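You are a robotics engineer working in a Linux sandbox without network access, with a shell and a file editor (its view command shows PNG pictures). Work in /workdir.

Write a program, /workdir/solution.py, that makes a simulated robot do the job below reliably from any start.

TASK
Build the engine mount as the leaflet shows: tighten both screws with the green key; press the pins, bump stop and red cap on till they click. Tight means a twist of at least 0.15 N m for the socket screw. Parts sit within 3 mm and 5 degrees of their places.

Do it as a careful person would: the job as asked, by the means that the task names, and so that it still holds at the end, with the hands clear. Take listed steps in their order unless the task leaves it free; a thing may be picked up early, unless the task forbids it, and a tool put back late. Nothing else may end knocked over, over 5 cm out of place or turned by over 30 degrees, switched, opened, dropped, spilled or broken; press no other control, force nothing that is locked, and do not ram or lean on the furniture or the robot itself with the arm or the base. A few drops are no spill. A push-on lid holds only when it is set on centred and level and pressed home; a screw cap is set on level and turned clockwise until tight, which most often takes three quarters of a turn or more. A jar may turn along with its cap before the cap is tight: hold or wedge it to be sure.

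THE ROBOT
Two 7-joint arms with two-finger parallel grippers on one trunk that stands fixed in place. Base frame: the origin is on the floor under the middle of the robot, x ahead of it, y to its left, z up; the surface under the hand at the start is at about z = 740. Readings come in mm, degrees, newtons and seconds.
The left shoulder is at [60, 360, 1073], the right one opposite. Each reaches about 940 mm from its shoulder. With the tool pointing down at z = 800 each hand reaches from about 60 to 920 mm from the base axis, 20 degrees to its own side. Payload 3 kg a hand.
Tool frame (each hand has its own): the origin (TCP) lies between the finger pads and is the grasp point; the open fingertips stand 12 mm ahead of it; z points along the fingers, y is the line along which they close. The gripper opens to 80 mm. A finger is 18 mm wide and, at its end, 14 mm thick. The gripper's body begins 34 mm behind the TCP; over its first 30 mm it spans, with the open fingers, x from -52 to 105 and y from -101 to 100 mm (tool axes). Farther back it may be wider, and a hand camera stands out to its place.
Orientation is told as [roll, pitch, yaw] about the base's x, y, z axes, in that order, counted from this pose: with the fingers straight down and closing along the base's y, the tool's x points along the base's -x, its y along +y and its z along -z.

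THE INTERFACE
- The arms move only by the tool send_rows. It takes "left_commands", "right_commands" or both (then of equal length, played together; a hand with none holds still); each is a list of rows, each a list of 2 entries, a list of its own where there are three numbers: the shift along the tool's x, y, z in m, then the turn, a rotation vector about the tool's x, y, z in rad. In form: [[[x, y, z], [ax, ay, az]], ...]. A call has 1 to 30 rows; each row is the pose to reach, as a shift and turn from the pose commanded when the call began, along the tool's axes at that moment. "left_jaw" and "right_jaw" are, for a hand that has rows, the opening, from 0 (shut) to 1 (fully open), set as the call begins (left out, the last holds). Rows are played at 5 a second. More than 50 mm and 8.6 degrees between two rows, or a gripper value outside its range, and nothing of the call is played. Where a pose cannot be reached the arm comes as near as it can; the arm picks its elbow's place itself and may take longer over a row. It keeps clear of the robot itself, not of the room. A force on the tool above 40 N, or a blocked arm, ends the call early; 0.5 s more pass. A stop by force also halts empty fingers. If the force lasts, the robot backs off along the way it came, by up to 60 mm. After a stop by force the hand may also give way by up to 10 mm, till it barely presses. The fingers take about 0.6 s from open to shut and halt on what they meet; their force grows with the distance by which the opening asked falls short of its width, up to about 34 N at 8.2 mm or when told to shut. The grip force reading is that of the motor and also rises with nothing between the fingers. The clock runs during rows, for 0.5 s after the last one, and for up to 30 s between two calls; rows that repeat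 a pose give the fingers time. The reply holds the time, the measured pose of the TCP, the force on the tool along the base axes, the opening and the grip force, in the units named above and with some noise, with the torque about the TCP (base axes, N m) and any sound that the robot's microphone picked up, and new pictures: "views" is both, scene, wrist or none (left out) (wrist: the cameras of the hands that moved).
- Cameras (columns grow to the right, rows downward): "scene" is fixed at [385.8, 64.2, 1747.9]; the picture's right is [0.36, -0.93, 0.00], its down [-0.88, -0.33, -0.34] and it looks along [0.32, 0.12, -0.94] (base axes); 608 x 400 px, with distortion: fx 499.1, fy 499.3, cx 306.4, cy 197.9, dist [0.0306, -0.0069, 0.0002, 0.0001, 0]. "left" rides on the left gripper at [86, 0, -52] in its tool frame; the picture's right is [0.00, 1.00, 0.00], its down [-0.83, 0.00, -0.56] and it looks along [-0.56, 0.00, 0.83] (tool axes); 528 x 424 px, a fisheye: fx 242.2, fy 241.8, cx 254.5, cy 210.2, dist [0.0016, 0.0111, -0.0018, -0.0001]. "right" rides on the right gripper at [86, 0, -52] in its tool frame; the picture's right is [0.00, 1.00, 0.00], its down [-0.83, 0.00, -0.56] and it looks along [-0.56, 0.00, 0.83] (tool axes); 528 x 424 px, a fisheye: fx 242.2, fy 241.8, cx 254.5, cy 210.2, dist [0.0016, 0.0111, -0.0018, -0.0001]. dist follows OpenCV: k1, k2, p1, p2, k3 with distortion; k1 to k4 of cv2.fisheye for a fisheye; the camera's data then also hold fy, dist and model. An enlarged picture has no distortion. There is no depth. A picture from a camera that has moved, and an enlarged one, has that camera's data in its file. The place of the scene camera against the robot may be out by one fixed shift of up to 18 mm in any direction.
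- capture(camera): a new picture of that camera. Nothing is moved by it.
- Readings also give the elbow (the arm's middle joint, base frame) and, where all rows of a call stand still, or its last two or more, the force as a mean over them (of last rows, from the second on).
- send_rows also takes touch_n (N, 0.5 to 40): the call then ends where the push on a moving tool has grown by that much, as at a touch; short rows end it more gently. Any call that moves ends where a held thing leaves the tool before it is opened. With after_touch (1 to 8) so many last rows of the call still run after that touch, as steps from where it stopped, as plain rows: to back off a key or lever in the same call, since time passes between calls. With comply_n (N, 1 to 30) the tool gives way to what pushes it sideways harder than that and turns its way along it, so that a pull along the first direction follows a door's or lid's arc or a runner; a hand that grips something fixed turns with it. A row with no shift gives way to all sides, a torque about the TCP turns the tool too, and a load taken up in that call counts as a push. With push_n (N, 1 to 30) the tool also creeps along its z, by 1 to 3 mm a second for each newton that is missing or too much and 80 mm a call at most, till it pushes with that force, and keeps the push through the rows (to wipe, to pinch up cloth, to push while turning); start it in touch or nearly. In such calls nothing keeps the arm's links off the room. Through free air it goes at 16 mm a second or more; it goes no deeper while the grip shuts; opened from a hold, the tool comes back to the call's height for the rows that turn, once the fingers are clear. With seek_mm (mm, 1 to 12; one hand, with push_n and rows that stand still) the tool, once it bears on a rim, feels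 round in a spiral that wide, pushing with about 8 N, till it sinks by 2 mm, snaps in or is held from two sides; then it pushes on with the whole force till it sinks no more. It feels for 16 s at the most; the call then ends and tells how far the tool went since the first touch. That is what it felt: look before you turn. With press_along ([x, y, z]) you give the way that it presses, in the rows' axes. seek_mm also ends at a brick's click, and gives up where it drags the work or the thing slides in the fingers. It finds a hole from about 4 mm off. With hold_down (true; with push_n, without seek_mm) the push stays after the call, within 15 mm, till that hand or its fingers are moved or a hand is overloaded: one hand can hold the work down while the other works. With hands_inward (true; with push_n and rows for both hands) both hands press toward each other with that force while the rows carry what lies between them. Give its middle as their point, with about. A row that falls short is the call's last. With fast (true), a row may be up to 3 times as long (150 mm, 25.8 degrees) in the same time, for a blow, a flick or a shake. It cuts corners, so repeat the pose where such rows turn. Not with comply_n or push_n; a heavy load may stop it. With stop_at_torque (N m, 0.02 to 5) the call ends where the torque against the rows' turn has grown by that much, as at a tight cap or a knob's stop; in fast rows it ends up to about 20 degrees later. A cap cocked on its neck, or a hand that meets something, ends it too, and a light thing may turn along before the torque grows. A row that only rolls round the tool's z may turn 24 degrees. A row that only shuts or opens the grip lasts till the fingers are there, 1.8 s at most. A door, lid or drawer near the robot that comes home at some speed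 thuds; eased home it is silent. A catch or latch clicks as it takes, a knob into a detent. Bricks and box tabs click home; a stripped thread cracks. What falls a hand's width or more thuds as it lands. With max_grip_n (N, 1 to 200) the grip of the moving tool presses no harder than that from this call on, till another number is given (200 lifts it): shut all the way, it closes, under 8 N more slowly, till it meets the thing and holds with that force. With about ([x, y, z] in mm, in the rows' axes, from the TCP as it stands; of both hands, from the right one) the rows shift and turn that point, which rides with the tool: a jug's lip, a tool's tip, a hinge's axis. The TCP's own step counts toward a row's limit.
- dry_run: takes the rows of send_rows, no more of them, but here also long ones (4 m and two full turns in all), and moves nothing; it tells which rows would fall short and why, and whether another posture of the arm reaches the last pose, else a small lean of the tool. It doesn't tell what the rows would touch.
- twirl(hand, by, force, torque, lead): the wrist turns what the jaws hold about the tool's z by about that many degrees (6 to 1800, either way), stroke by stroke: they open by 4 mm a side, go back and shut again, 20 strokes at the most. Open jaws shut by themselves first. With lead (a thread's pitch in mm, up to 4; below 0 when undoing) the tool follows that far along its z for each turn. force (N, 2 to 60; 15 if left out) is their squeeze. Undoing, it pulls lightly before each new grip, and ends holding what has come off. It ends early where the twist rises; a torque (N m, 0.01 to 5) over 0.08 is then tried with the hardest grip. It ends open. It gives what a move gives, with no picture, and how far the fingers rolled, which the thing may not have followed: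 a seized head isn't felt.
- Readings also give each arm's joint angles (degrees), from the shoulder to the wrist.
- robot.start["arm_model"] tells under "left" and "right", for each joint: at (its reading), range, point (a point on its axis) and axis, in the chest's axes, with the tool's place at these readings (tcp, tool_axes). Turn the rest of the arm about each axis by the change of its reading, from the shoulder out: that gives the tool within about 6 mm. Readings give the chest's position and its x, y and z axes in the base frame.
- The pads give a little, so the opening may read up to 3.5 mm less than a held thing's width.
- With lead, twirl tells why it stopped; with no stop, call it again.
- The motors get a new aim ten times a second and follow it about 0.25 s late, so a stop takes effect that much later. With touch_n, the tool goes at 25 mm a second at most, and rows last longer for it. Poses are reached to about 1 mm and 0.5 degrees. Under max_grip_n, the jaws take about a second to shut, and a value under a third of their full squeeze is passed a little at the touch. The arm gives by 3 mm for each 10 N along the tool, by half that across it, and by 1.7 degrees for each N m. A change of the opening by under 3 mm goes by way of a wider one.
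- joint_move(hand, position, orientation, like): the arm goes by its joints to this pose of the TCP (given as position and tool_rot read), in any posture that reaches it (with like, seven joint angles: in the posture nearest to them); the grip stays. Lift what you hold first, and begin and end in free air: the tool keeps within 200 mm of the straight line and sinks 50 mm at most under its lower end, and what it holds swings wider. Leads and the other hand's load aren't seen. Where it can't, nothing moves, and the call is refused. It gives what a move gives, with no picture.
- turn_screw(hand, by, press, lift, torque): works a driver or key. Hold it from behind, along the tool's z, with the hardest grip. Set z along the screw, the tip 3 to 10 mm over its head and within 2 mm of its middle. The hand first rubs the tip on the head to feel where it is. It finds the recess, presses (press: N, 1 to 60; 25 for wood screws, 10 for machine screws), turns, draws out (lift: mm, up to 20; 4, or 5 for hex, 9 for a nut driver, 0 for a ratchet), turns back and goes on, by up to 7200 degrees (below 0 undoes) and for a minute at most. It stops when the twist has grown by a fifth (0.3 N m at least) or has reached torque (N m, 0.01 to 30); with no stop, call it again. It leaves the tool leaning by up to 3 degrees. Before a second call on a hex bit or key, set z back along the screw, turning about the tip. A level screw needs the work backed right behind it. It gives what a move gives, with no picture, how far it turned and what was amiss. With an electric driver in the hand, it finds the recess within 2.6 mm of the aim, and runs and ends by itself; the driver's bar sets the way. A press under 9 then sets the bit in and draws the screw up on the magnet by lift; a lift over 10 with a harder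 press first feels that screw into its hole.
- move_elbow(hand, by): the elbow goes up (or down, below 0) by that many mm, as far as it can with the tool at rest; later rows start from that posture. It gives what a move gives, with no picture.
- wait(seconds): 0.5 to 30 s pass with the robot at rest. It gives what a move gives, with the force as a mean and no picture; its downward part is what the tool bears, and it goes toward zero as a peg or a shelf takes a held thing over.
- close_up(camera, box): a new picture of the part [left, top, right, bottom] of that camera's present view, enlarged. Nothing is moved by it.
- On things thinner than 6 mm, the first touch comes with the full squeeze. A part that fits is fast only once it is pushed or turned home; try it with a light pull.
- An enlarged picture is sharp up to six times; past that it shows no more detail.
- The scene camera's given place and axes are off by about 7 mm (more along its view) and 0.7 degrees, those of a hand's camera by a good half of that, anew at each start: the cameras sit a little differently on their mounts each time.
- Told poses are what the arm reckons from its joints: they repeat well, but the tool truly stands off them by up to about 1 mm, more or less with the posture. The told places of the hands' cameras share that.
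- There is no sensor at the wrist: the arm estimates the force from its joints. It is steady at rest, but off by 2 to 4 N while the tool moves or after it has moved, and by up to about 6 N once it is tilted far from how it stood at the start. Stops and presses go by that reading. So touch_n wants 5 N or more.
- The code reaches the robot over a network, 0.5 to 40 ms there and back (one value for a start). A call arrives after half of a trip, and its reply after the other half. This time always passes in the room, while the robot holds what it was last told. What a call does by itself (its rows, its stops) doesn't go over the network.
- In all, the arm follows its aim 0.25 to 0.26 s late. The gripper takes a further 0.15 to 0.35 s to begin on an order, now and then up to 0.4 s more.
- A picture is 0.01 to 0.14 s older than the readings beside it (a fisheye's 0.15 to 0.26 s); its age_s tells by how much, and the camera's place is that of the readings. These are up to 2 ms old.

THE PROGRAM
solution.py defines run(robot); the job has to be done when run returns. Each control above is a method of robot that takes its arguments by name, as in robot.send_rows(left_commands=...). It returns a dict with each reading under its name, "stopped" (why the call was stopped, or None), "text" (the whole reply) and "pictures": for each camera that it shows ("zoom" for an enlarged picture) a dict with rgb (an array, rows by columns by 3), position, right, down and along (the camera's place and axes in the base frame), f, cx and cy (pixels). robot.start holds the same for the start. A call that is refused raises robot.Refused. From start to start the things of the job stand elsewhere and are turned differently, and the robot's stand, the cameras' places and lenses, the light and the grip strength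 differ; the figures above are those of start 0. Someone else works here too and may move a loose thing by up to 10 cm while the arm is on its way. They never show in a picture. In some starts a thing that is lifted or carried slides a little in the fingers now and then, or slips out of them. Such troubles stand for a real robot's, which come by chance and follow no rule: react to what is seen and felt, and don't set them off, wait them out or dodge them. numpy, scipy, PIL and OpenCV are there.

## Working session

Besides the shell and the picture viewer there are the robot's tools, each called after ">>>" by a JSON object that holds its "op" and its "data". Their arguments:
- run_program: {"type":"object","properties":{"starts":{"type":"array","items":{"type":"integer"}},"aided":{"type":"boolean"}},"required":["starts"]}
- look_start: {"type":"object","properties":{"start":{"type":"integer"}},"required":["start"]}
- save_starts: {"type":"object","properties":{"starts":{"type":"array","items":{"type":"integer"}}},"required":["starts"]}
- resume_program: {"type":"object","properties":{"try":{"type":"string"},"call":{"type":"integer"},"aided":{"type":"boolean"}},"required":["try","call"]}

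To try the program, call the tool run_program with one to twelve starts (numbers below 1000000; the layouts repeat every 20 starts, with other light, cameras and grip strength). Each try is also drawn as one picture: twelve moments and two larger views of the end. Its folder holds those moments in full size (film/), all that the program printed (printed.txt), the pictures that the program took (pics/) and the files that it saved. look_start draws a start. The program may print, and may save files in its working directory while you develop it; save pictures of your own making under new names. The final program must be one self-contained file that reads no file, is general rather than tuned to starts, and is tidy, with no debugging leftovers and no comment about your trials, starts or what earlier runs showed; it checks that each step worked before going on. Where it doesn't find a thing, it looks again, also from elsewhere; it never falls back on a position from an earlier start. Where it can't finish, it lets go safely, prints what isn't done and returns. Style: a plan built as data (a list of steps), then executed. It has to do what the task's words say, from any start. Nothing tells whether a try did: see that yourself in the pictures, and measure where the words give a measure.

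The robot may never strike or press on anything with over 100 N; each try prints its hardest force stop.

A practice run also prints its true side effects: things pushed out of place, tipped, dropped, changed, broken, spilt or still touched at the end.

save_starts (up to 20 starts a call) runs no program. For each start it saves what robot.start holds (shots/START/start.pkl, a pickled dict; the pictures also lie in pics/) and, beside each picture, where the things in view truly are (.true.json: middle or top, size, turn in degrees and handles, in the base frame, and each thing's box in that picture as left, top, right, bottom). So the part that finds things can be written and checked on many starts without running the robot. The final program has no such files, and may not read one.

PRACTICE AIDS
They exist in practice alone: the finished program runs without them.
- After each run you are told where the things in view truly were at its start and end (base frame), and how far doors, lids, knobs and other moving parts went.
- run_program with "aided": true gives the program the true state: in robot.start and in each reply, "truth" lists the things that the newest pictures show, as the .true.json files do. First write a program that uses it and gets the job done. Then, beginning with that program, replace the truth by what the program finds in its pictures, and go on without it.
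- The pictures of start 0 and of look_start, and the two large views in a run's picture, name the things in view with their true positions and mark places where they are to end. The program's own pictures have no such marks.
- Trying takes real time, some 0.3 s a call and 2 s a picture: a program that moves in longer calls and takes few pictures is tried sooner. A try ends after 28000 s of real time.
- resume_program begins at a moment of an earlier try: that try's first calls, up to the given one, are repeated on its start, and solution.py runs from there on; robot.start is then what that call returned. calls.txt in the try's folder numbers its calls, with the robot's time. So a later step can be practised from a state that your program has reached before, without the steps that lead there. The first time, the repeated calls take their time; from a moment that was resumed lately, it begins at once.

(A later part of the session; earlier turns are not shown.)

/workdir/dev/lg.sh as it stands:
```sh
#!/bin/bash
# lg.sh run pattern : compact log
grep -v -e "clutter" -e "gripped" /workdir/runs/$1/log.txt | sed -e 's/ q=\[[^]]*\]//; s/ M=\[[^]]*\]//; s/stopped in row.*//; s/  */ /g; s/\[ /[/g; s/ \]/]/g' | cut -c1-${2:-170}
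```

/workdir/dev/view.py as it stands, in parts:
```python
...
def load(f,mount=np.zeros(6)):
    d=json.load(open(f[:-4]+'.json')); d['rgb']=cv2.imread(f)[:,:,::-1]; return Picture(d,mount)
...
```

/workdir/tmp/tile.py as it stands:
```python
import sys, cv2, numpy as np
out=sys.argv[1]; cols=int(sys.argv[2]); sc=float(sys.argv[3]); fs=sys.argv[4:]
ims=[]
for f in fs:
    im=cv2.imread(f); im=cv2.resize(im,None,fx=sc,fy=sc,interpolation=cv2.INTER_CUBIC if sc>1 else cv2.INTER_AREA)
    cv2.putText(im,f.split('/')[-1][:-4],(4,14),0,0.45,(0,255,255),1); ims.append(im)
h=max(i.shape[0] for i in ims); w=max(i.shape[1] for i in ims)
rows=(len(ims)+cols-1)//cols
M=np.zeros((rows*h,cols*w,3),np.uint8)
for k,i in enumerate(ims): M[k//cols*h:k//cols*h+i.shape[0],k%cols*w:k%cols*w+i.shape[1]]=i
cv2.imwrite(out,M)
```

```bash
cd /workdir && cat dev/e16.py; echo ------; cat dev/e17.py; echo -----; cat runs/027_start2/log.txt | cut -c1-260; echo ----; cat runs/028_start2/log.txt | cut -c1-200; ls runs | tail -30
```

```text
def run(robot):
    job=restore('/workdir/runs/025_start2/state6.pkl',Counted(robot))
    h=job.hands['right']; arm=job.loose(ARM)[0]
    for turn,lean,back,tip in ((55,25,3,15.5),(45,25,5,15.5),(55,0,0,20),(90,25,0,15.5)):
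        c=arm.pose.yaw+turn; c=c+360*(c<100)
        place=np.array([0,-45,0])-back*spin(turn)[:,0]; g=Grip(44,tip)
        tcp=arm.pose.outward(place+g.point(lean))-tool_axes(c,lean)@h.finger_offset
        job.travel(h,tcp+40*UP,c,lean,opening=50)
        p=h.look(arm.frame(7)); pose,s=fit_standing(ARM,[p],arm.pose,5); c+=wrap(pose.yaw-arm.pose.yaw); arm.pose=pose
        tcp=arm.pose.outward(place+g.point(lean))-tool_axes(c,lean)@h.finger_offset
        h.move(tcp+30*UP,c); h.move(tcp,step=5,touch_n=10); h.grip(0,5); note('gripped',turn,lean,c,s,hand=h)
        held=h.tool.relative(pose); cur=None
        for k in range(5):
            if k==1: h.move(h.aim+40*UP,step=5)
            if k==2: h.reply=robot.wait(seconds=8)
            if k==3: h.move(h.aim+[60,0,40]); h.move(h.aim-[60,0,40])
            if k==4: h.reply=robot.wait(seconds=8)
            P=h.tool.carrying(held); pic=h.look(Thing(ARM,P).frame(9))
            pivot=Pose(P.outward([0,-45,(tip+32)/2]),spin(c)); sh=placed(arm_shape,pivot.relative(P))
            q=search(sh,pic,[pivot.changed(np.array([0,0,0,0,a,0])) for a in range(-36,37,2)],grid([2.4,.8,2.4],.8,pivot.axes),1.0)
            q,s=refine(sh,[pic],q,[2,1,2,1,4,1],1.2); ch=pivot.relative(q)
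            note('sag',k,ch.position,rotation_vector(ch.axes),s,show=(pic,sh,q),hand=h)
        h.move(tcp,step=4); h.grip(52); h.move(h.aim+45*UP)
------
def run(robot):
    job=restore('/workdir/runs/025_start2/state6.pkl',Counted(robot))
    for side,p,c in (('right',(818,-55),405),('right',(868,-105),405),('right',(818,-5),405),('left',(818,85),-45),('left',(818,35),-45)):
        h=job.hands[side]; out=[]
        for t in (20,30,40):
            tcp=np.array([p[0]-4,p[1]-4*(1 if side=='right' else -1),900.])
            job.travel(h,np.array([680,p[1],900.]),c+(-45 if side=='right' else 45),t)
            try: job.sweep(h,[*tcp,c,t],880)
            except Trouble: pass
            rows=[[(np.array([0,0,-dz])@h.aim_axes/1000).tolist(),[0,0,0]] for dz in (30,60,100)]
            d=robot.dry_run(**{side+'_commands':rows})
            note(side,p,t,'ease',ease(side,tcp-[0,0,100],c,t),posture(side,tcp,c,t)[1].round(),np.round(h.tcp-tcp,1),np.round(rotation_vector(h.axes@tool_axes(c,t).T),1),h.reading('joint angles').round(),d['text'][:150].replace('\n',' '))
-----
[154] gripped 55 25 321.57 0.68 | p=[ 575.5 -111.   770. ] F=[ 0.5 -0.1 -0.6] M=[ 0.1  -0.12  0.17] w=43.6 q=[ -2  39  31 119 -78  41 -53] 
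[156] sag 0 [-0.59  0.62 -1.12] [0.07 0.07 0.19] 0.70 #1 | p=[ 575.5 -111.   770. ] F=[ 0.  -1.   0.1] M=[0.15 0.08 0.18] w=43.6 q=[ -2  39  31 119 -78  41 -53] 
[159] sag 1 [-1.55  0.55 -2.1 ] [0.09 9.29 0.83] 0.53 #2 | p=[ 575.1 -111.2  810. ] F=[-0.5  0.9 -4.8] M=[-0.15  0.07 -0.01] w=43.6 q=[ -4  34  34 122 -72  42 -57] 
[161] sag 2 [-1.48  0.49 -2.09] [0.13 9.3  0.97] 0.56 #3 | p=[ 575.1 -111.2  810. ] F=[ 0.8  1.3 -4.4] M=[-0.23  0.16 -0.1 ] w=43.6 q=[ -4  34  34 122 -72  42 -57] 
[165] sag 3 [-2.22  0.69 -2.38] [ 0.29 10.94  0.2 ] 0.49 #4 | p=[ 575.2 -111.2  809.9] F=[ 0.5 -0.4 -4.4] M=[0.01 0.19 0.08] w=43.6 q=[ -5  34  34 121 -73  42 -57] 
[167] sag 4 [-1.77  0.5  -2.46] [ 0.33 11.04  0.42] 0.50 #5 | p=[ 575.2 -111.2  809.8] F=[ 1.1 -1.5 -5. ] M=[0.03 0.33 0.08] w=43.6 q=[ -5  34  34 121 -73  42 -57] 
[178] gripped 45 25 314.35 0.61 | p=[ 574.3 -109.5  770. ] F=[-0.1  0.   0.9] M=[-0.01  0.07  0.17] w=42.5 q=[ -1  40  31 118 -74  44 -49] 
[180] sag 0 [ 1.86  0.1  -0.73] [-0.04 -0.01 -0.83] 0.64 #6 | p=[ 574.3 -109.6  770. ] F=[-0.1  0.2  1.4] M=[-0.07  0.06  0.1 ] w=42.5 q=[ -1  40  31 118 -74  44 -49] 
[183] sag 1 [ 1.61  0.17 -1.19] [-0.29  1.15 -0.71] 0.75 #7 | p=[ 574.3 -109.6  809.9] F=[-0.6  0.4 -5.4] M=[-0.09  0.02  0.03] w=42.5 q=[ -3  34  34 120 -68  46 -53] 
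[185] sag 2 [ 1.64  0.15 -1.11] [-0.3   1.23 -0.67] 0.77 #8 | p=[ 574.3 -109.6  809.9] F=[ 0.5 -0.4 -4.4] M=[-0.04  0.18  0.02] w=42.5 q=[ -3  34  34 120 -68  46 -53] 
[189] sag 3 [ 1.84  0.44 -1.03] [-0.31  1.41 -0.68] 0.78 #9 | p=[ 574.3 -109.6  809.5] F=[-0.6  0.  -5.5] M=[0.07 0.07 0.13] w=42.5 q=[ -4  35  34 120 -69  46 -52] 
[191] sag 4 [ 1.66  0.17 -1.08] [-0.35  1.4  -0.65] 0.77 #10 | p=[ 574.3 -109.6  809.5] F=[-0.8 -0.1 -4.2] M=[0.03 0.09 0.1 ] w=42.5 q=[ -4  35  34 120 -69  46 -52] 
[202] gripped 55 0 323.88 0.53 | p=[ 579.3 -114.4  772.4] F=[-1.7 -0.3 -1.1] M=[ 0.32 -0.25  0.16] w=43.6 q=[-15  44  39 117 -47  36 -88] 
[204] sag 0 [-0.    0.44 -0.8 ] [ 0.01 -0.18  0.1 ] 0.65 #11 | p=[ 579.3 -114.4  772.4] F=[-2.5 -1.2  0.4] M=[ 0.19 -0.15 -0.01] w=43.6 q=[-15  44  39 117 -47  36 -88] 
[207] sag 1 [-0.6   0.12 -1.76] [-0.17 18.12  0.45] 0.39 #12 | p=[ 578.5 -114.8  811.8] F=[-1.5 -1.3 -4.4] M=[0.   0.02 0.  ] w=43.6 q=[-18  39  43 119 -43  39 -90] 
[209] sag 2 [-0.48  0.04 -1.78] [-0.1  18.32  0.51] 0.38 #13 | p=[ 578.5 -114.8  811.8] F=[ 0.  -0.2 -4.4] M=[-0.16  0.14 -0.04] w=43.6 q=[-18  39  43 119 -43  39 -90] 
[213] sag 3 [-0.79  0.14 -1.82] [-0.05 18.93  0.82] 0.41 #14 | p=[ 578.8 -114.7  812.1] F=[-0.2  0.4 -4.3] M=[-0.02  0.14  0.  ] w=43.6 q=[-19  40  44 119 -44  40 -90] 
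[215] sag 4 [-0.37  0.12 -1.76] [-0.11 18.54  0.5 ] 0.40 #15 | p=[ 578.9 -114.7  812.1] F=[-0.1 -0.9 -4.9] M=[ 0.05  0.12 -0.04] w=43.6 q=[-19  40  44 119 -44  40 -90] 
[226] gripped 90 25 364.60 0.65 | p=[ 579.2 -114.9  770.1] F=[ 1.  -0.7  0.2] M=[0.26 0.05 0.15] w=43.9 q=[ -13   41   34  121 -100   24  -81] 
[228] sag 0 [ 0.28 -0.21 -0.83] [-0.13  0.14  0.12] 0.81 #16 | p=[ 579.2 -114.9  770.1] F=[ 0.9 -0.5  0.6] M=[0.21 0.19 0.23] w=43.9 q=[ -13   41   34  121 -100   24  -81] 
[231] sag 1 [-0.19 -0.09 -1.43] [ 0.21 22.2   1.64] 0.63 #17 | p=[ 579.1 -114.8  810. ] F=[ 1.7 -0.1 -2.1] M=[0.02 0.04 0.03] w=43.9 q=[-15  35  36 125 -93  22 -86] 
[233] sag 2 [-0.08 -0.14 -1.07] [-0.06 22.3   1.45] 0.55 #18 | p=[ 579.1 -114.8  810. ] F=[ 1.9 -0.1 -3.7] M=[-0.03  0.07 -0.02] w=43.9 q=[-15  35  36 125 -93  22 -86] 
[237] sag 3 [-0.75 -0.09 -3.44] [ 0.95 32.71  0.01] 0.30 #19 | p=[ 578.7 -114.8  810.9] F=[ 0.4 -0.9 -3.1] M=[0.06 0.17 0.07] w=42.8 q=[-15  35  36 125 -92  22 -86] 
[239] sag 4 [-0.67 -0.15 -3.68] [ 0.29 28.32  0.06] 0.29 #20 | p=[ 578.8 -114.8  810.9] F=[ 0.2 -1.9 -3.5] M=[0.17 0.16 0.17] w=42.8 q=[-15  35  36 125 -92  22 -86] 
----
[149] right (818, -55) 20 ease -1.02 [  21.   51.    0.   72.   13.   39. -213.] [-0.2  0.2 -0.4] [-0.1  0.  -0. ] [ -11.   64.   51.   70.  -48.   48. -185.] every row is in reach
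[151] right (818, -55) 30 ease -2.67 [  21.   48.    0.   80.   27.   26. -225.] [ 0.4 -0.3 -0.1] [-0.1  0.1  0. ] [ -16.   64.   52.   78.  -51.   33. -183.] every row is in reach
[153] right (818, -55) 40 ease -5.40 [  23.   48.    0.   83.   52.   18. -247.] [ 0.1 -0.1  0.4] [-0.1  0.  -0.2] [ -19.   65.   51.   83.  -55.   19. -180.] every row is in reach
[155] right (868, -105) 20 ease -1.31 [  16.   60.    0.   56.   13.   48. -216.] [-0.5 -0.1 -0.3] [0.1 0.3 0. ] [  -9.   71.   51.   54.  -44.   54. -196.] every row is in reach
[157] right (868, -105) 30 ease -2.68 [  16.   55.    0.   67.   26.   34. -228.] [ 0.   0.1 -0.4] [-0.1  0.   0.2] [ -16.   70.   53.   65.  -46.   39. -194.] every row is in reach
[159] right (868, -105) 40 ease -4.85 [  17.   54.    0.   72.   46.   25. -246.] [ 0.5 -0.7  0.4] [-0.2  0.1 -0.2] [ -19.   69.   52.   72.  -44.   24. -196.] every row is in reach
[161] right (818, -5) 20 ease -0.42 [  24.   56.    0.   64.   10.   42. -208.] [-0.6  0.2 -0.7] [-0.1 -0.3 -0. ] [  -3.   67.   48.   62.  -46.   49. -184.] every row is in reach
[163] right (818, -5) 30 ease -1.76 [  24.   52.    0.   74.   22.   28. -218.] [0.2 0.2 0.4] [ 0.  -0.   0.1] [  -9.   66.   50.   71.  -50.   34. -182.] every row is in reach
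[165] right (818, -5) 40 ease -4.33 [  26.   51.    0.   78.   45.   17. -238.] [ 0.2 -0.2 -0.5] [ 0.1  0.1 -0.2] [ -12.   66.   48.   77.  -53.   20. -178.] every row is in reach
[169] left (818, 85) 20 ease -1.39 [  19.   49.    0.   76.   14.   38. -216.] [ 0.  -0.3  0. ] [-0.2  0.1  0.1] [  -7.   56.   37.   75.  -29.   41. -194.] every row is in reach
[171] left (818, 85) 30 ease -3.18 [  19.   46.    0.   83.   30.   26. -230.] [0.2 0.1 0.1] [ 0.1 -0.1  0.1] [  -9.   53.   34.   84.  -23.   25. -198.] every row is in reach
[173] left (818, 85) 40 ease -5.93 [  21.   46.    0.   86.   55.   19. -252.] [0.  0.4 0.3] [ 0.2 -0.  -0.2] [ -16.   57.   41.   88.  -32.   13. -196.] every row is in reach
[175] left (818, 35) 20 ease -0.78 [  22.   53.    0.   69.   12.   40. -211.] [0.4 0.2 0.4] [-0.1 -0.   0.1] [  -3.   60.   39.   68.  -33.   44. -190.] every row is in reach
[177] left (818, 35) 30 ease -2.31 [  23.   50.    0.   78.   25.   27. -222.] [ 0.4 -0.3 -0.2] [-0.  -0.  -0.2] [  -9.   60.   42.   76.  -38.   30. -188.] every row is in reach
[179] left (818, 35) 40 ease -5.00 [  24.   49.    0.   81.   49.   18. -244.] [-0.1  0.2  0.4] [0.  0.1 0.1] [ -11.   60.   41.   83.  -38.   15. -188.] every row is in reach
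009_start1
009_start2
009_start3
009_start4
009_start5
009_start6
009_start7
009_start8
009_start9
010_start1
011_start1
012_start2
013_start2
014_start2
015_start2
016_start2
017_start2
018_start2
019_start2
020_start2
021_start2
022_start2
023_start2
024_start2
024_start9
025_start2
025_start9
026_start2
027_start2
028_start2
```

```bash
cd /workdir && dev/lg.sh 025_start2 190 | head -150
```

```text
[0] == STEP 0 find the parts t 0.00
[26] camera 24 [-1.82 -1.26 0.81 0.21 -0.02 -0.08 0.22 -0.85 -0.04] 0.12
[28] fingers [0. 0.18 -0.] 0.89
[42] camera 23 [2.41 0.71 -4.53 -0.12 -0.24 0.06 -0.18 -1. -0.1] 0.15
[44] fingers [0. 0.13 0.] 0.50
[45] found fixture 0.81[817.92 -160.09]
[45] found tray 0.73[737.79 -385.17] 0.50[679.93 326.33]
[45] found key 0.40[857.48 -380.44]
[45] found cast arm 0.65[622.57 -116.08] 0.11[650.09 320.33]
[45] found plate 0.67[684.03 -268.76]
[45] found ring 0.83[635.54 194.84] 0.69[728.23 18.16] 0.67[732.15 -119.67] 0.66[661.78 120.52] 0.06[530.15 626.85]
[45] found bush 0.33[766.12 93.72] 0.13[756.47 639.18] 0.11[751.55 690.93]
[45] found cap 0.82[807.83 -549.96] 0.23[982.94 -111.8]
[50] tray bump stop 0.57[762.6 -341.11] 0.12[762.62 -428.88] 0.09[762.48 -382.99]
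[50] tray screw 0.52[714.47 -385.07] 0.48[714.28 -340.92] 0.11[762.59 -387.75]
[50] tray pin 0.45[762.62 -385.19] 0.44[714.55 -429.21] 0.02[764.53 -426.93]
[50] == STEP 1 fit the lower ring 1 t 99.70
[50] choose ring 1.38 1.38 1.38 1.38 <r c150 t20 w40 tip2 turn0 0.98> <r c320 t20 w40 tip2 turn0 0.98>
[52] sight [818.15 -114.73 812.] [0.24 0.36 -0.] 0.99 #2
[55] pick ring <r c150 t20 w40 tip2 turn0 0.98> [732.61 -119.14 740.] [0.46 0.53 -0.] 0.64 #3
[62] in hand [-0.53 0.13 -1.07] [0. -2.07 -0.] 0.76 #4
[62] firm [-0.17 0.11 -0.] [0. 0. -0.] 0.42
[64] lowered True [0.06 -0.19 34.9] | p=[818.1 -114.7 815.8] F=[-0.7 -0.7 -2.4] w=38.5 
[65] felt | p=[817.2 -115.7 777.8] F=[0.7 1.4 -0.2] w=38.5 the right tool went since the : [-1.3, -1.2, -0.1] 
[66] lowered False [-0.74 -1.07 -0.4] | p=[817.3 -115.5 780.5] F=[-0.1 1.2 -1.7] w=38.5 
[69] placed [-0.49 -0.56 -0.18] 0.80 #5
[69] == STEP 2 fit the lower ring 2 t 152.20
[69] choose ring 1.38 1.38 1.38 <r c110 t20 w40 tip2 turn0 0.98> <r c290 t20 w40 tip2 turn0 0.98>
[72] sight [818.11 -205.53 812.] [0.19 -0.43 -0.] 0.98 #6
[76] pick ring <r c110 t20 w40 tip2 turn0 0.98> [728.97 17.98 740.] [0.75 -0.18 -0.] 0.62 #7
[84] in hand [-0.62 0.15 -0.59] [0. -1.73 -0.] 0.67 #8
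[84] firm [-0.45 0.15 0.] [0. -0. -0.] 0.42
[86] lowered False [-0.01 -0.46 0.3] | p=[818.2 -206.1 780.7] F=[0. -1.2 1.9] w=38.2 
[89] placed [-0.45 -0.16 -1.87] 0.91 #9
[89] == STEP 3 fit the bush 1 t 194.90
[89] choose bush 1.35 <r c380 t25 w28 tip14 turn0 0.99> <r c310 t25 w28 tip14 turn0 0.99>
[92] sight [817.91 -116.15 812.] [-0.01 -1.06 -0.] 0.99 #10
[95] pick bush <r c380 t25 w28 tip14 turn0 0.99> [767.46 93.43 740.] [1.34 -0.28 -0.] 0.74 #11
[102] in hand [-0.4 0.06 -0.63] [0. -0.46 -0.] 0.78 #12
[102] firm [-0.17 0.09 0.] [0. -0. -0.] 0.72
[104] lowered False [0.25 0.51 1.4] | p=[818.1 -115.5 798.5] F=[1.2 -1.2 2.5] w=27.4 
[107] placed [0.38 0.35 0.84] 0.48 #13
[107] == STEP 4 fit the bush 2 t 225.90
[107] TROUBLE no bush is in sight
[122] found cast arm 0.63[622.78 -116.26] 0.12[650.09 320.48]
[122] found plate 0.65[684.22 -268.87]
[122] found ring 0.81[635.59 195.06] 0.63[661.8 120.78] 0.07[530.87 623.16]
[122] found bush 0.26[820.51 84.01] 0.15[756.68 639.76]
[122] found cap 0.81[807.9 -549.99]
[126] tray bump stop 0.67[762.55 -340.24] 0.10[762.7 -427.8] 0.10[713.32 -340.93]
[126] tray screw 0.58[714.62 -384.15] 0.53[714.59 -340.23] 0.12[762.55 -388.24]
[126] tray pin 0.40[762.59 -384.13] 0.37[714.76 -428.04] 0.01[760.06 -432.46]
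[126] choose bush 0.49 <r c390 t40 w28 tip14 turn0 0.34> <r c90 t40 w28 tip14 turn0 0.99>
[128] sight [818.05 -205.3 812.] [0.13 -0.21 -0.] 0.99 #15
[132] pick bush <r c390 t40 w28 tip14 turn0 0.34> [822.25 84.09 740.] [1.73 0.09 -0.] 0.92 #16
[140] in hand [-0.23 0.07 -0.82] [0. -0.4 0.] 0.80 #17
[140] firm [0.14 0.07 -0.] [-0. -0. -0.] 0.68
[142] lowered False [0.24 0.58 1.4] | p=[818.1 -205.1 798.6] F=[0.8 0.4 2.1] w=28.1 
[145] placed [0.74 0.07 -0.02] 0.78 #18
[145] == STEP 5 make room for the cast arm t 313.40
[145] room plate [684.22 -268.87 740.] 1.00 25.68
[145] == STEP 6 fit the cast arm t 313.40
[145] choose cast arm 1.25 <r c177 t0 w20 tip15.5 turn270 1.00> <r c270 t0 w20 tip15.5 turn270 0.98>
[149] sight [817.5 -114.05 812.] [-0.41 1.04 -0.] 0.97 #19
[151] sight [818.33 -205.7 812.] [0.41 -0.61 -0.] 0.91 #20
[154] pick cast arm <r c177 t0 w20 tip15.5 turn270 1.00> [622.49 -115.63 740.] [-0.29 0.64 -0.] 0.62 #21
[161] in hand [-0.67 0.22 -0.77] [-0. -0.15 -0.] 0.50 #22
[161] firm [0.06 0.41 -0.] [0.45 -0.19 -0.31] 0.50
[163] lowered False [0.5 -0.03 1.4] | p=[818. -159.7 797.7] F=[-0.6 -1.9 -2.8] w=22.0 
[166] placed [-0.01 0.11 -0.48] 0.45 #23
[166] == STEP 7 fit the upper ring 1 t 357.00
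[166] choose ring 1.37 1.37 <r c120 t20 w40 tip2 turn0 0.98> <r c310 t20 w40 tip2 turn0 0.98>
[169] sight [817.48 -115.21 812.] [-0.44 -0.12 -0.] 0.99 #24
[173] pick ring <r c120 t20 w40 tip2 turn0 0.98> [665.51 116.09 740.] [3.72 -4.68 -0.] 0.02 #25
[173] TROUBLE the ring is no longer where it was
[188] found plate 0.66[683.74 -268.73]
[188] found ring 0.82[635.71 195.31] 0.68[598.18 59.57] 0.07[529.86 621.11]
[188] found cap 0.80[807.4 -549.81] 0.21[984.52 -111.62]
[192] tray bump stop 0.57[762.58 -340.34] 0.11[762.73 -428.02] 0.10[762.61 -382.68]
[192] tray screw 0.52[714.54 -384.27] 0.45[714.59 -340.21] 0.13[764.11 -387.3]
[192] tray pin 0.40[714.67 -428.26] 0.39[762.6 -384.32] 0.05[761.44 -428.52]
[192] choose ring 1.37 1.37 <r c110 t20 w40 tip2 turn0 0.98> <r c310 t20 w40 tip2 turn0 0.98>
[194] sight [817.47 -115.34 812.] [-0.44 -0.25 -0.] 0.99 #27
[198] pick ring <r c110 t20 w40 tip2 turn0 0.98> [598.32 59.03 740.] [0.14 -0.53 -0.] 0.57 #28
[206] in hand [-0.7 -0.01 0.21] [-0. -1.57 0.] 0.54 #29
[206] firm [-0.91 0.04 0.] [-0. -0. -0.] 0.41
[208] lowered False [-0.24 0.35 1.4] | p=[817.9 -115.7 818.4] F=[0.3 -0.5 2.5] w=38.5 
[211] placed [-0.24 -0.01 -0.99] 0.90 #30
[211] == STEP 8 fit the upper ring 2 t 448.60
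[211] choose ring 1.37 <r c360 t20 w40 tip2 turn0 0.98> <r c290 t20 w40 tip2 turn0 0.98>
[214] sight [817.8 -205.12 812.] [-0.12 -0.03 -0.] 0.93 #31
[217] pick ring <r c360 t20 w40 tip2 turn0 0.98> [636.23 194.42 740.] [0.52 -0.89 -0.] 0.79 #32
[224] in hand [-0.72 0.14 -0.43] [0. -1.85 -0.] 0.70 #33
[224] firm [-0.61 0.12 0.] [0. -0. 0.] 0.35
[226] lowered True [0.17 0.54 9.3] | p=[818.1 -205. 826.2] F=[-0.8 -0.4 0.2] w=38.2 
[227] felt | p=[817.3 -205.3 817.8] F=[1.4 -0.1 1.5] w=38.2 the right tool went since the : [-1.3, 0.5, -0.2] 
[228] lowered False [-0.61 0.45 0.8] | p=[817.3 -205.1 817.7] F=[2. 1.4 0.2] w=38.2 
[231] placed [-0.32 0.2 -0.58] 0.73 #34
[231] == STEP 9 fit the plate t 484.90
[231] choose plate 1.39 <r c184 t20 w14 tip7 turn270 1.00> <r c90 t20 w14 tip7 turn270 0.99>
[235] sight [817.95 -116.64 812.] [0.04 -1.54 -0.] 0.99 #35
[237] sight [817.84 -204.26 812.] [-0.07 0.84 -0.] 0.99 #36
[240] pick plate <r c184 t20 w14 tip7 turn270 1.00> [684.19 -267.87 740.] [0.46 0.86 -0.] 0.40 #37
[247] in hand [-0.11 -0.1 -2.14] [-0. 0.45 0.] 0.75 #38
[247] firm [0.36 0.01 -0.] [0.03 -0.95 0.01] 0.59
[249] lowered False [0.57 -0.17 1.5] | p=[818.3 -160.4 833.2] F=[0. -0.8 2.4] w=13.7 
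[252] placed [-0.08 -0.21 -1.36] 0.48 #39
[252] == STEP 10 fit the screw 1 t 522.20
[252] choose screw 1.12 1.12 <r c290 t40 w13 tip1.8 turn0 0.88> <r c90 t40 w13 tip1.8 turn0 0.94>
[255] sight [817.05 -115.74 817.] [-0.86 -0.64 0.] 0.96 #40
[255] inner [0.67 0.38 0.] 0.47 #41
[259] pick screw <r c290 t40 w13 tip1.8 turn0 0.88> [713.69 -341.69 756.] [-0.9 -1.48 0.] 0.72 #42
[268] in hand SLID [-2.05 -0.07 -4.79] [-0. 12.35 0.] 0.84 #43
[268] firm [0.05 -0. 0.] [0. -0. -0.] 0.64
[268] TROUBLE the screw can't be set there as it lies in the fingers
[273] in hand SLID [3.61 0.23 8.96] [0. -18.99 -0.] 0.85 #44
[273] firm [-0.14 0.04 -0.] [-0. 0. 0.] 0.85
[275] lowered True [0.03 0.35 7.83] | p=[715.1 -339.6 782.7] F=[-1.6 1. 2.4] w=11.9 
[276] felt | p=[715.4 -338.6 770.5] F=[-1.4 0.4 3.5] w=11.9 the right tool went since the : [-0.4, 0.6, -11.8] 
[277] lowered False [0.27 1.77 -0.27] | p=[715.2 -338.1 774.6] F=[-1.5 0.5 0.5] w=11.9 
[294] found cap 0.75[807.87 -549.9]
[298] tray bump stop 0.56[762.24 -340.96] 0.11[762.17 -428.32] 0.09[712.66 -428.23]
[298] tray screw 0.58[714.4 -384.77] 0.43[714.14 -341.28] 0.13[714.27 -427.56]
[298] tray pin 0.49[762.3 -384.82] 0.42[714.53 -428.68] 0.04[762.01 -426.63]
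[298] choose screw 1.12 1.12 <r c290 t40 w13 tip1.8 turn0 0.88> <r c90 t40 w13 tip1.8 turn0 0.94>
[300] sight [816.92 -115.16 817.] [-0.99 -0.07 0.] 0.97 #46
[300] inner [0.64 0.44 0.] 0.47 #47
[304] pick screw <r c290 t40 w13 tip1.8 turn0 0.88> [713.78 -341.72 756.] [-0.36 -0.44 0.] 0.73 #48
[313] in hand SLID [-2.19 -0.1 -5.06] [-0. 12.96 -0.] 0.83 #49
[313] firm [0.09 -0.03 -0.] [-0. -0. -0.] 0.60
[317] in hand SLID [1.27 0.05 6.18] [-0. -12.28 -0.] 0.91 #50
[317] firm [0.09 -0.04 -0.] [-0. 0. -0.] 0.76
[321] in hand SLID [-2.37 -0.06 -5.65] [-0. 12.38 -0.] 0.83 #51
[321] firm [0.05 -0.02 -0.] [0. -0. -0.] 0.62
[325] in hand SLID [1.14 0.18 6.03] [-0. -12.42 -0.] 0.91 #52
[325] firm [0.01 0.09 -0.] [-0. -0. -0.] 0.76
[327] lowered False [-0.92 -0.32 0.38] | p=[816.5 -115.2 842.1] F=[0.4 -0.7 -1.2] w=12.2 
[329] lowered True [0.3 -0.25 5.27] | p=[817.7 -115.1 840.] F=[-0.2 -1.5 0.1] w=12.2 
[331] pull [-0.1 0. 0.1] [0.3 -0.25 0.27] | p=[818.1 -115.1 839.9] F=[0.4 -1.5 -11.3] w=11.9 
[335] placed [1. -0.28 3.97] 0.60 #53
[335] == STEP 11 fit the screw 2 t 672.70
[335] choose screw 1.25 <r c120 t20 w13 tip1.8 turn0 0.88> <r c320 t20 w13 tip1.8 turn0 0.98>
[338] sight [813.66 -205.82 817.] [-4.26 -0.73 -0.] 0.36 #54
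[338] inner [0.68 0.16 0.] 0.16 #55
[341] pick screw <r c120 t20 w13 tip1.8 turn0 0.88> [714.2 -384.92 756.] [-0.2 -0.15 0.] 0.81 #56
[349] in hand [0.08 -0.23 -0.49] [-0. 2.94 0.] 0.83 #57
[349] firm [0.39 -0.12 0.] [-0. 0. 0.] 0.55
[351] lowered False [0.3 0.57 0.1] | p=[814.2 -205.1 841.9] F=[0.7 -0.1 -0.3] w=11.5 
[353] lowered True [0.5 0.37 5.6] | p=[814.4 -205.3 840.4] F=[0.8 0.3 0.9] w=11.5 
[355] pull [0.2 0.3 3.8] [0.5 0.37 0.6] | p=[815.5 -205. 844.] F=[-1.5 0.2 1.5] w=11.5 
```

```bash
cd /workdir && for r in 009_start0 009_start1 009_start2 009_start3 009_start5 009_start9 024_start2 024_start9 025_start2 025_start9; do echo $r $(stat -c %y runs/$r/* | sort | sed -n '1p;$p' | cut -c12-19) $(tail -1 runs/$r/calls.txt | cut -c1-60); done; ls runs/025_start2 | head -30; ls runs/025_start2/pics | wc -l; du -sh runs; df -h /workdir | tail -1
```

```text
009_start0 00:00:00 19:21:52 48 67.3 s send_rows
009_start1 00:00:00 19:21:55 48 68.5 s send_rows
009_start2 00:00:00 19:21:58 48 67.8 s send_rows
009_start3 00:00:00 19:22:01 48 69.2 s send_rows
009_start5 00:00:00 19:22:06 48 68.8 s send_rows
009_start9 00:00:00 19:22:17 48 68.7 s send_rows
024_start2 00:00:00 21:08:36 62 134.6 s close_up
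024_start9 00:00:00 21:08:22 62 127.5 s close_up
025_start2 00:00:00 21:39:40 524 1218.0 s send_rows
025_start9 00:00:00 21:21:53 260 552.8 s close_up
calls.txt
film
film.png
log.txt
pics
printed.txt
solution.py
state1.pkl
state10.pkl
state11.pkl
state12.pkl
state13.pkl
state14.pkl
state2.pkl
state3.pkl
state4.pkl
state5.pkl
state6.pkl
state7.pkl
state8.pkl
state9.pkl
v001_map.png
v002_sight.png
v003_pick.png
v004_in_hand.png
v005_placed.png
v006_sight.png
v007_pick.png
v008_in_hand.png
v009_placed.png
218
1.2G	runs
/dev/vda        252G  2.6G   79G   4% /
```

```bash
cd /workdir && dev/lg.sh 025_start2 170 | sed -n '150,175p;205,260p'; cat runs/025_start2/printed.txt | tail -20
```

```text
[355] pull [0.2 0.3 3.8] [0.5 0.37 0.6] | p=[815.5 -205. 844.] F=[-1.5 0.2 1.5] w=11.5 
[357] lowered True [2.13 0.22 5.3] | p=[816. -205.4 840.1] F=[0.4 -0.4 0.1] w=11.5 
[359] pull [0.6 -0.1 0.] [2.13 0.22 0.3] | p=[818.4 -205.5 839.3] F=[-1.8 0. -9.3] w=11.5 
[363] placed [0.09 0.03 4.21] 0.02 #58
[363] == STEP 12 tighten screw 1 t 729.50
[365] socket [817.46 -115.65 824.] [-0.09 -0.92 -0.] -5.70 0.18 (np.float64(126.0), np.float64(261.0)) #59
[367] socket [816.23 -207.85 824.] [2.57 -2.02 -0.] 19.35 0.14 (np.float64(117.0), np.float64(252.0)) #60
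[371] pick key <r c180 t-25 w70 tip71.7 turn180 0.96> [857.45 -380. 744.] [-0.03 0.44 -0.] 0.81 #61
[379] in hand [-1.95 0.08 -0.49] [0. -0.02 0.] 0.90 #62
[379] firm [-0.06 0.12 0.] [-0.03 0.99 0.02] 0.81
[382] lowered True [1.32 1.11 5.9] | p=[818. -114.4 916.3] F=[1.4 -1. -2.9] w=69.8 
[383] felt | p=[818. -115.8 912.2] F=[2.4 3.5 5.2] w=69.8 the right tool went since the : [-0.3, -1.4, -1.4]
[384] stroke 0 False [819.4 -116.57 824.91] 126.00 [-0.04 0.02 -0.08]
[386] lowered True [-0.45 -3.09 3.6] | p=[817.6 -117.7 912.6] F=[2. -0.4 -2.] w=69.5 
[387] stroke 1 False [817.22 -118.25 825.4] 126.00 [0.6 -0.33 0.03]
[389] lowered True [-0.24 -2.66 7.51] | p=[818.3 -117.1 917.] F=[-0.2 -0.5 -2.1] w=69.8 
[390] felt | p=[814.7 -118.5 903.1] F=[0.6 -0.8 -0.9] w=69.8 the right tool went since the : [-3.7, -1.1, -13.9] 
[390] MISS 1 [-5.5 -4.65 -7.04]
[394] in hand [-2.22 -0.94 0.62] [-0. -2.36 -0.] 0.38 #63
[394] firm [-2.56 -0.16 0.] [-1.12 -2.29 0.06] 0.72
[397] lowered True [0.12 0.05 7.65] | p=[818.7 -119.3 917.] F=[0.7 0.8 -0.6] w=69.8 
[398] felt | p=[820.3 -116.4 911.7] F=[-0.1 -0.8 1.] w=69.8 the right tool went since the : [1.7, 2.9, -5.3] 
[399] stroke 3 False [818.94 -114.75 824.86] 126.00 [-0.07 -0.03 0.13]
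[401] lowered True [-0.41 0.72 2.88] | p=[818. -118.6 911.7] F=[-0.6 0. -0.8] w=69.8 
[402] stroke 4 False [818.4 -114.27 824.45] 126.00 [0.12 -0.29 0.12]
[404] lowered True [-0.56 0.32 2.89] | p=[818.2 -118.8 911.3] F=[-0.6 -0.6 -0.2] w=69.8 
[452] in hand [0.07 -0.02 0.09] [0. 0.14 0.] 0.88 #65
[452] firm [-0.28 -0.18 0.] [0.2 -0.03 -0.07] 0.89
[455] lowered True [-0.12 -0.01 7.72] | p=[818. -208.4 919.1] F=[1.6 -1.1 -0.9] w=69.8 
[456] felt | p=[817.1 -211.5 904.5] F=[0.6 -1.3 0.1] w=69.8 the right tool went since the : [-1.0, -3.2, -14.3] 
[456] MISS 1 [-1.82 -4.05 -7.56]
[460] in hand [0.43 0.23 0.1] [0. -0.75 0.] 0.90 #66
[460] firm [0.08 0.13 0.] [0.13 -0.9 0.04] 0.89
[463] lowered True [-0.29 0.05 7.51] | p=[817.7 -208. 918.9] F=[0.3 -1.1 -0.4] w=69.8 
[464] felt | p=[816.2 -211.9 904.5] F=[0.7 -1.3 0.] w=69.8 the right tool went since the : [-1.6, -4.1, -14.3] 
[464] MISS 2 [-2. -3.87 -7.59]
[468] in hand [0.1 -0.01 0.34] [0. -1.14 0.] 0.89 #67
[468] firm [-1.15 -0.08 0.] [0.07 -1.81 -0.09] 0.75
[471] lowered True [0.61 -0.37 7.42] | p=[817.9 -209.1 918.8] F=[-0.5 -2.7 -2.1] w=69.8 
[472] felt | p=[819.5 -204.7 913.3] F=[1. -2. 0.4] w=69.8 the right tool went since the : [1.4, 4.2, -5.4] 
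[473] stroke 2 False [818.36 -206.1 825.02] 120.00 [-0.02 0.05 0.21]
[475] lowered True [0.78 -0.24 7.9] | p=[817.9 -209.3 918.] F=[-0.2 -0.8 -0.2] w=69.8 
[476] felt | p=[820.5 -206.9 912.4] F=[0. -1.5 0.] w=69.8 the right tool went since the : [2.4, 2.3, -5.3] 
[477] stroke 3 False [818.58 -206.3 824.22] 120.00 [-0.19 0.18 0.08]
[479] lowered True [0.62 -0.56 7.99] | p=[817.1 -209. 917.3] F=[-0.3 -2.4 -0.7] w=69.8 
[480] felt | p=[820.1 -206.2 911.9] F=[-0.1 0.2 0.] w=69.8 the right tool went since the : [2.8, 2.7, -5.2] 
[481] stroke 4 False [818.36 -206.27 823.52] 120.00 [-0.24 -0.11 0.11]
[483] lowered True [-0.4 -0.45 8.09] | p=[816.4 -209.2 916.7] F=[0.1 -2.2 -1.2] w=69.8 
[484] felt | p=[816.7 -205.5 910.4] F=[-2.2 -1.3 6.8] w=69.8 the right tool went since the : [0.1, 3.5, -6.1]
[485] stroke 5 False [818.57 -205.72 822.03] 120.00 [-0.06 0.05 0.13]
[487] lowered True [0.76 2.35 2.71] | p=[817.4 -207.7 909.8] F=[-0.4 -1.1 -0.7] w=69.5 
[488] stroke 6 False [818.27 -205.49 821.43] 120.00 [0.1 0.15 0.14]
[490] lowered True [1.1 2.28 3.1] | p=[817.3 -207.4 909.6] F=[0.3 -1.7 0.5] w=69.5 
[491] stroke 7 False [818.75 -206.16 821.23] 120.00 [-0.31 0.15 -0.02]
[493] lowered False [1.23 3.16 2.9] | p=[817.3 -206.8 909.2] F=[1.2 0.6 3.8] w=69.5 
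[494] stroke 8 False [818.58 -205.93 820.83] 120.00 [-0.24 0.04 0.15]
[496] lowered False [1.1 3.31 2.92] | p=[817.4 -207.1 908.8] F=[0.7 2.7 3.4] w=69.8 
[497] stroke 9 False [818.53 -205.26 820.42] 120.00 [-0.13 0.07 0.12]
[499] lowered True [0.91 2.9 3.] | p=[817.3 -206.7 908.5] F=[1.7 -1.7 -0.1] w=69.8 
[500] stroke 10 False [818.32 -204.39 819.93] 120.00 [-0.03 -0.03 0.17]
[502] lowered False [0.65 2.48 3.2] | p=[816.9 -207.4 908.2] F=[-0.3 -1.7 3.8] w=69.8 
[503] stroke 11 False [818.53 -204.46 819.62] 120.00 [-0.25 -0.05 0.26]
[505] lowered True [0.64 2.44 3.1] | p=[816.9 -207.1 907.8] F=[0.6 -3. -0.1] w=69.8 
[506] stroke 12 False [818.47 -204.51 819.43] 120.00 [-0.24 -0.11 0.16]
[508] lowered False [0.8 2.7 2.9] | p=[817.3 -207.3 907.4] F=[-1. -2.6 4.9] w=69.8 
[509] stroke 13 False [818.59 -204.61 819.24] 120.00 [-0.07 -0.06 0.17]
[511] lowered False [0.36 2.46 2.88] | p=[816.8 -207. 907.2] F=[-0.4 -0.4 3.4] w=69.8 
[512] stroke 14 False [818.14 -204.44 818.74] 120.00 [-0.18 0.03 0.1]
[514] lowered True [0.68 2.4 3.18] | p=[817. -207. 907.] F=[0.7 -1.4 -0.2] w=69.8 
[515] stroke 15 False [818.16 -204.48 818.44] 120.00 [-0.21 0. 0.05]
[517] lowered False [0.65 2.36 3.] | p=[816.7 -207.6 906.5] F=[1.4 0.2 3.3] w=69.8 
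[518] stroke 16 False [818.2 -205.07 818.13] 120.00 [-0.12 -0.13 0.17]
[520] lowered False [1.02 2.84 3.09] | p=[817.2 -206.5 906.3] F=[-0.2 -1. 4.] w=69.8 
[521] stroke 17 True [819.15 -203.39 818.43] 211.70 [0.2 -0.01 0.21]
[522] tight -0.87 | p=[818.9 -204.7 906.5] F=[1.9 -1.4 0.1] w=69.8 
[524] == STEP 14 put the key back t 1218.00
[524] TROUBLE the key can't be set there as it lies in the fingers
[524] TROUBLE the key can't be set there as it lies in the fingers
[524] TROUBLE the key can't be set there as it lies in the fingers
[524] TROUBLE the key can't be set there as it lies in the fingers
[524] TROUBLE the key can't be set there as it lies in the fingers
[524] FAILED
fit the bush 2: no bush is in sight
fit the upper ring 1: the ring is no longer where it was
fit the screw 1: the screw can't be set there as it lies in the fingers
put the key back: the key can't be set there as it lies in the fingers
put the key back: the key can't be set there as it lies in the fingers
put the key back: the key can't be set there as it lies in the fingers
put the key back: the key can't be set there as it lies in the fingers
put the key back: the key can't be set there as it lies in the fingers
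FAILED 14 put the key back
```

```bash
cd /workdir && ls runs/025_start2/pics | tail -22 | tr '\n' ' '; sed -n '363,368p' runs/025_start2/calls.txt; python3 -c "
import json;print(json.load(open('shots/2/pics/000_scene.true.json')) if 0 else '')
import glob
f=glob.glob('shots/2/**/*.true.json',recursive=True);print(f);j=json.load(open(f[0]));print(j if isinstance(j,dict) else j[:3])" | cut -c1-1500; python3 tmp/tile.py tmp/a.png 3 1 runs/025_start2/v059* runs/025_start2/v060* runs/025_start2/v043*
```

```text
392_zoom.json 392_zoom.png 406_zoom.json 406_zoom.png 408_zoom.json 408_zoom.png 410_zoom.json 410_zoom.png 415_zoom.json 415_zoom.png 423_zoom.json 423_zoom.png 439_zoom.json 439_zoom.png 497_zoom.json 497_zoom.png 501_zoom.json 501_zoom.png 509_zoom.json 509_zoom.png 517_zoom.json 517_zoom.png 363 729.5 s close_up
364 736.1 s send_rows
365 736.2 s close_up
366 738.0 s send_rows
367 738.0 s close_up
368 739.4 s send_rows

['shots/2/pics/000_scene.true.json', 'shots/2/pics/000_right.true.json', 'shots/2/pics/000_left.true.json']
{'time_s': 0.0, 'things': [{'name': 'rubber ring', 'centre': [733.0, -119.0, 745.0], 'size': [40.0, 40.0, 10.0], 'yaw': -80.0, 'tilt': 0, 'foot_top_z': [740.0, 750.0], 'box': [289, 153, 308, 172]}, {'name': 'rubber ring', 'centre': [729.0, 18.0, 745.0], 'size': [40.0, 40.0, 10.0], 'yaw': 64.0, 'tilt': 0, 'foot_top_z': [740.0, 750.0], 'box': [232, 126, 251, 145]}, {'name': 'rubber ring', 'centre': [635.0, 195.0, 745.0], 'size': [40.0, 40.0, 10.0], 'yaw': 79.0, 'tilt': 0, 'foot_top_z': [740.0, 750.0], 'box': [139, 125, 159, 144]}, {'name': 'rubber ring', 'centre': [662.0, 120.0, 745.0], 'size': [40.0, 40.0, 10.0], 'yaw': -23.0, 'tilt': 0, 'foot_top_z': [740.0, 750.0], 'box': [175, 130, 194, 149]}, {'name': 'mount bush', 'centre': [767.0, 94.0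, 756.0], 'size': [28.0, 28.0, 32.0], 'yaw': -23.0, 'tilt': 0, 'foot_top_z': [740.0, 772.0], 'box': [212, 94, 228, 113]}, {'name': 'mount bush', 'centre': [821.0, 84.0, 756.0], 'size': [28.0, 28.0, 32.0], 'yaw': -60.0, 'tilt': 0, 'foot_top_z': [740.0, 772.0], 'box': [229, 76, 244, 95]}, {'name': 'cast mount arm', 'centre': [624.0, -91.0, 756.0], 'size': [134.0, 93.0, 32.0], 'yaw': 177.0, 'tilt': 0, 'foot_top_z': [740.0, 772.0], 'box': [226, 164, 293, 235]}, {'name': 'ribbed top plate', 'centre': [684.0, -268.0, 748.0], 'size': [132.0, 38.0, 17.0], 'yaw': -176.0, 'tilt': 0, 'foot_top_z': [740.0, 757.0], 'box': [328, 183, 371, 247]}, {'name': 'socket screw', 'centre': [714.0, -341.0, 754.0], 'size': [13.0, 13.0, 20.0], 'yaw': -90.0, 'tilt': 0
```

View /workdir/tmp/a.png

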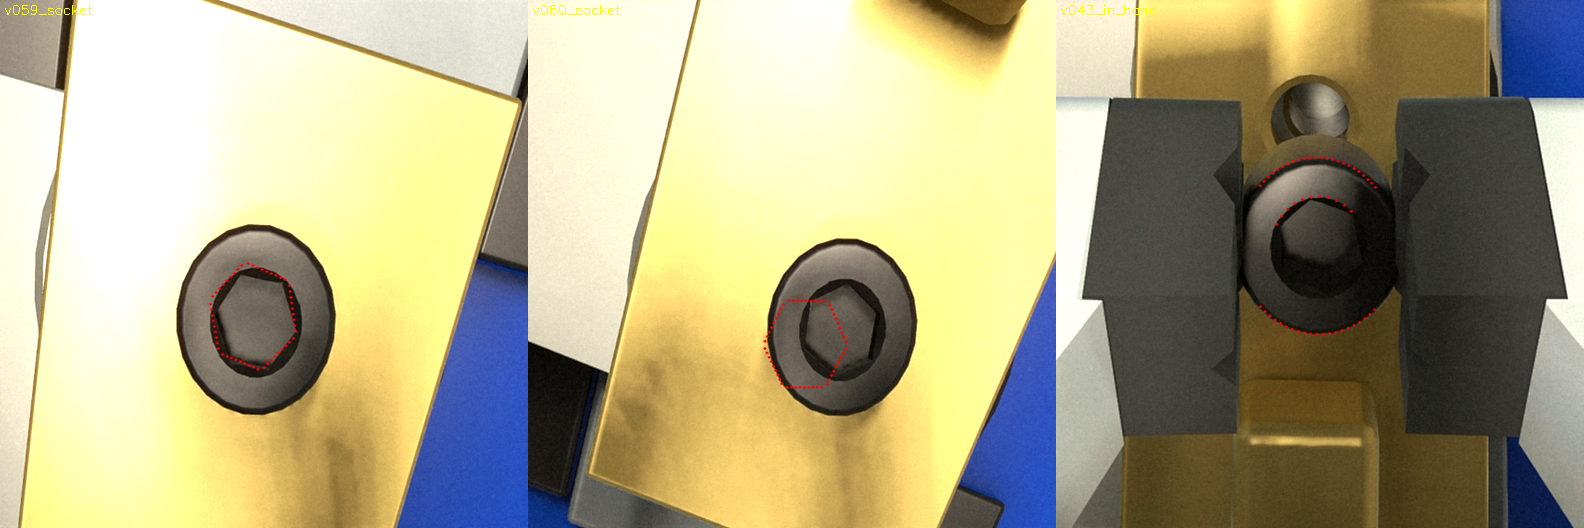

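```bash
cd /workdir && ls runs/025_start2/pics/*.png | xargs -n1 basename | tr '\n' ' ' | sed 's/_zoom.png//g'; echo; grep -n close_up runs/025_start2/calls.txt | awk '{print $1}' | cut -d: -f2 | tr '\n' ' '; echo; cat runs/025_start2/pics/392_zoom.json | head -c 900; echo; ls runs/022_start2/pics runs/023_start2/pics runs/021_start2/pics | tr '\n' ' ' | sed 's/[0-9]*_zoom.json//g' | cut -c1-900
```

```text
000_left.png 000_right.png 000_scene.png 003 006 008 012 014 017 019 022 024 026 029 031 034 039 042 044 046 049 051 054 059 061 064 068 077 085 089 094 103 109 112 116 124 129 134 136 138 141 144 146 148 151 153 158 167 173 177 180 183 191 196 199 204 208 210 212 216 218 220 222 224 227 231 240 245 248 251 259 266 271 273 276 284 289 292 296 306 311 322 324 326 329 331 334 336 338 340 344 354 358 362 366 377 380 383 392 406 408 410 415 423 439 497 501 509 517 
3 5 7 10 12 14 16 18 20 22 24 26 28 32 34 36 38 40 42 44 48 50 52 55 62 69 72 76 84 89 92 95 102 107 111 113 115 118 120 122 124 126 128 132 140 145 149 151 154 161 166 169 173 177 179 181 184 186 188 190 192 194 198 206 211 214 217 224 231 235 237 240 247 252 255 259 268 273 283 285 287 290 292 294 296 298 300 304 313 317 321 325 335 338 341 349 363 365 367 371 379 394 448 452 460 468 
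{"position": [863.8, -246.7, 941.2], "right": [-0.6423, -0.7664, -0.0002], "down": [-0.7438, 0.6233, 0.2413], "along": [-0.1849, 0.1552, -0.9704], "f": 1225.0, "cx": 234.9, "cy": -245.3, "age_s": 0.248}
runs/021_start2/pics:  315_zoom.png  318_zoom.png  321_zoom.png  324_zoom.png  327_zoom.png  336_zoom.png  360_zoom.png  363_zoom.png  366_zoom.png  369_zoom.png  373_zoom.png  381_zoom.png  393_zoom.png  398_zoom.png  406_zoom.png  runs/022_start2/pics:  407_zoom.png  410_zoom.png  412_zoom.png  415_zoom.png  420_zoom.png  422_zoom.png  runs/023_start2/pics:  484_zoom.png  486_zoom.png  488_zoom.png  490_zoom.png  492_zoom.png  495_zoom.png  497_zoom.png  499_zoom.png  501_zoom.png  503_zoom.png 
```

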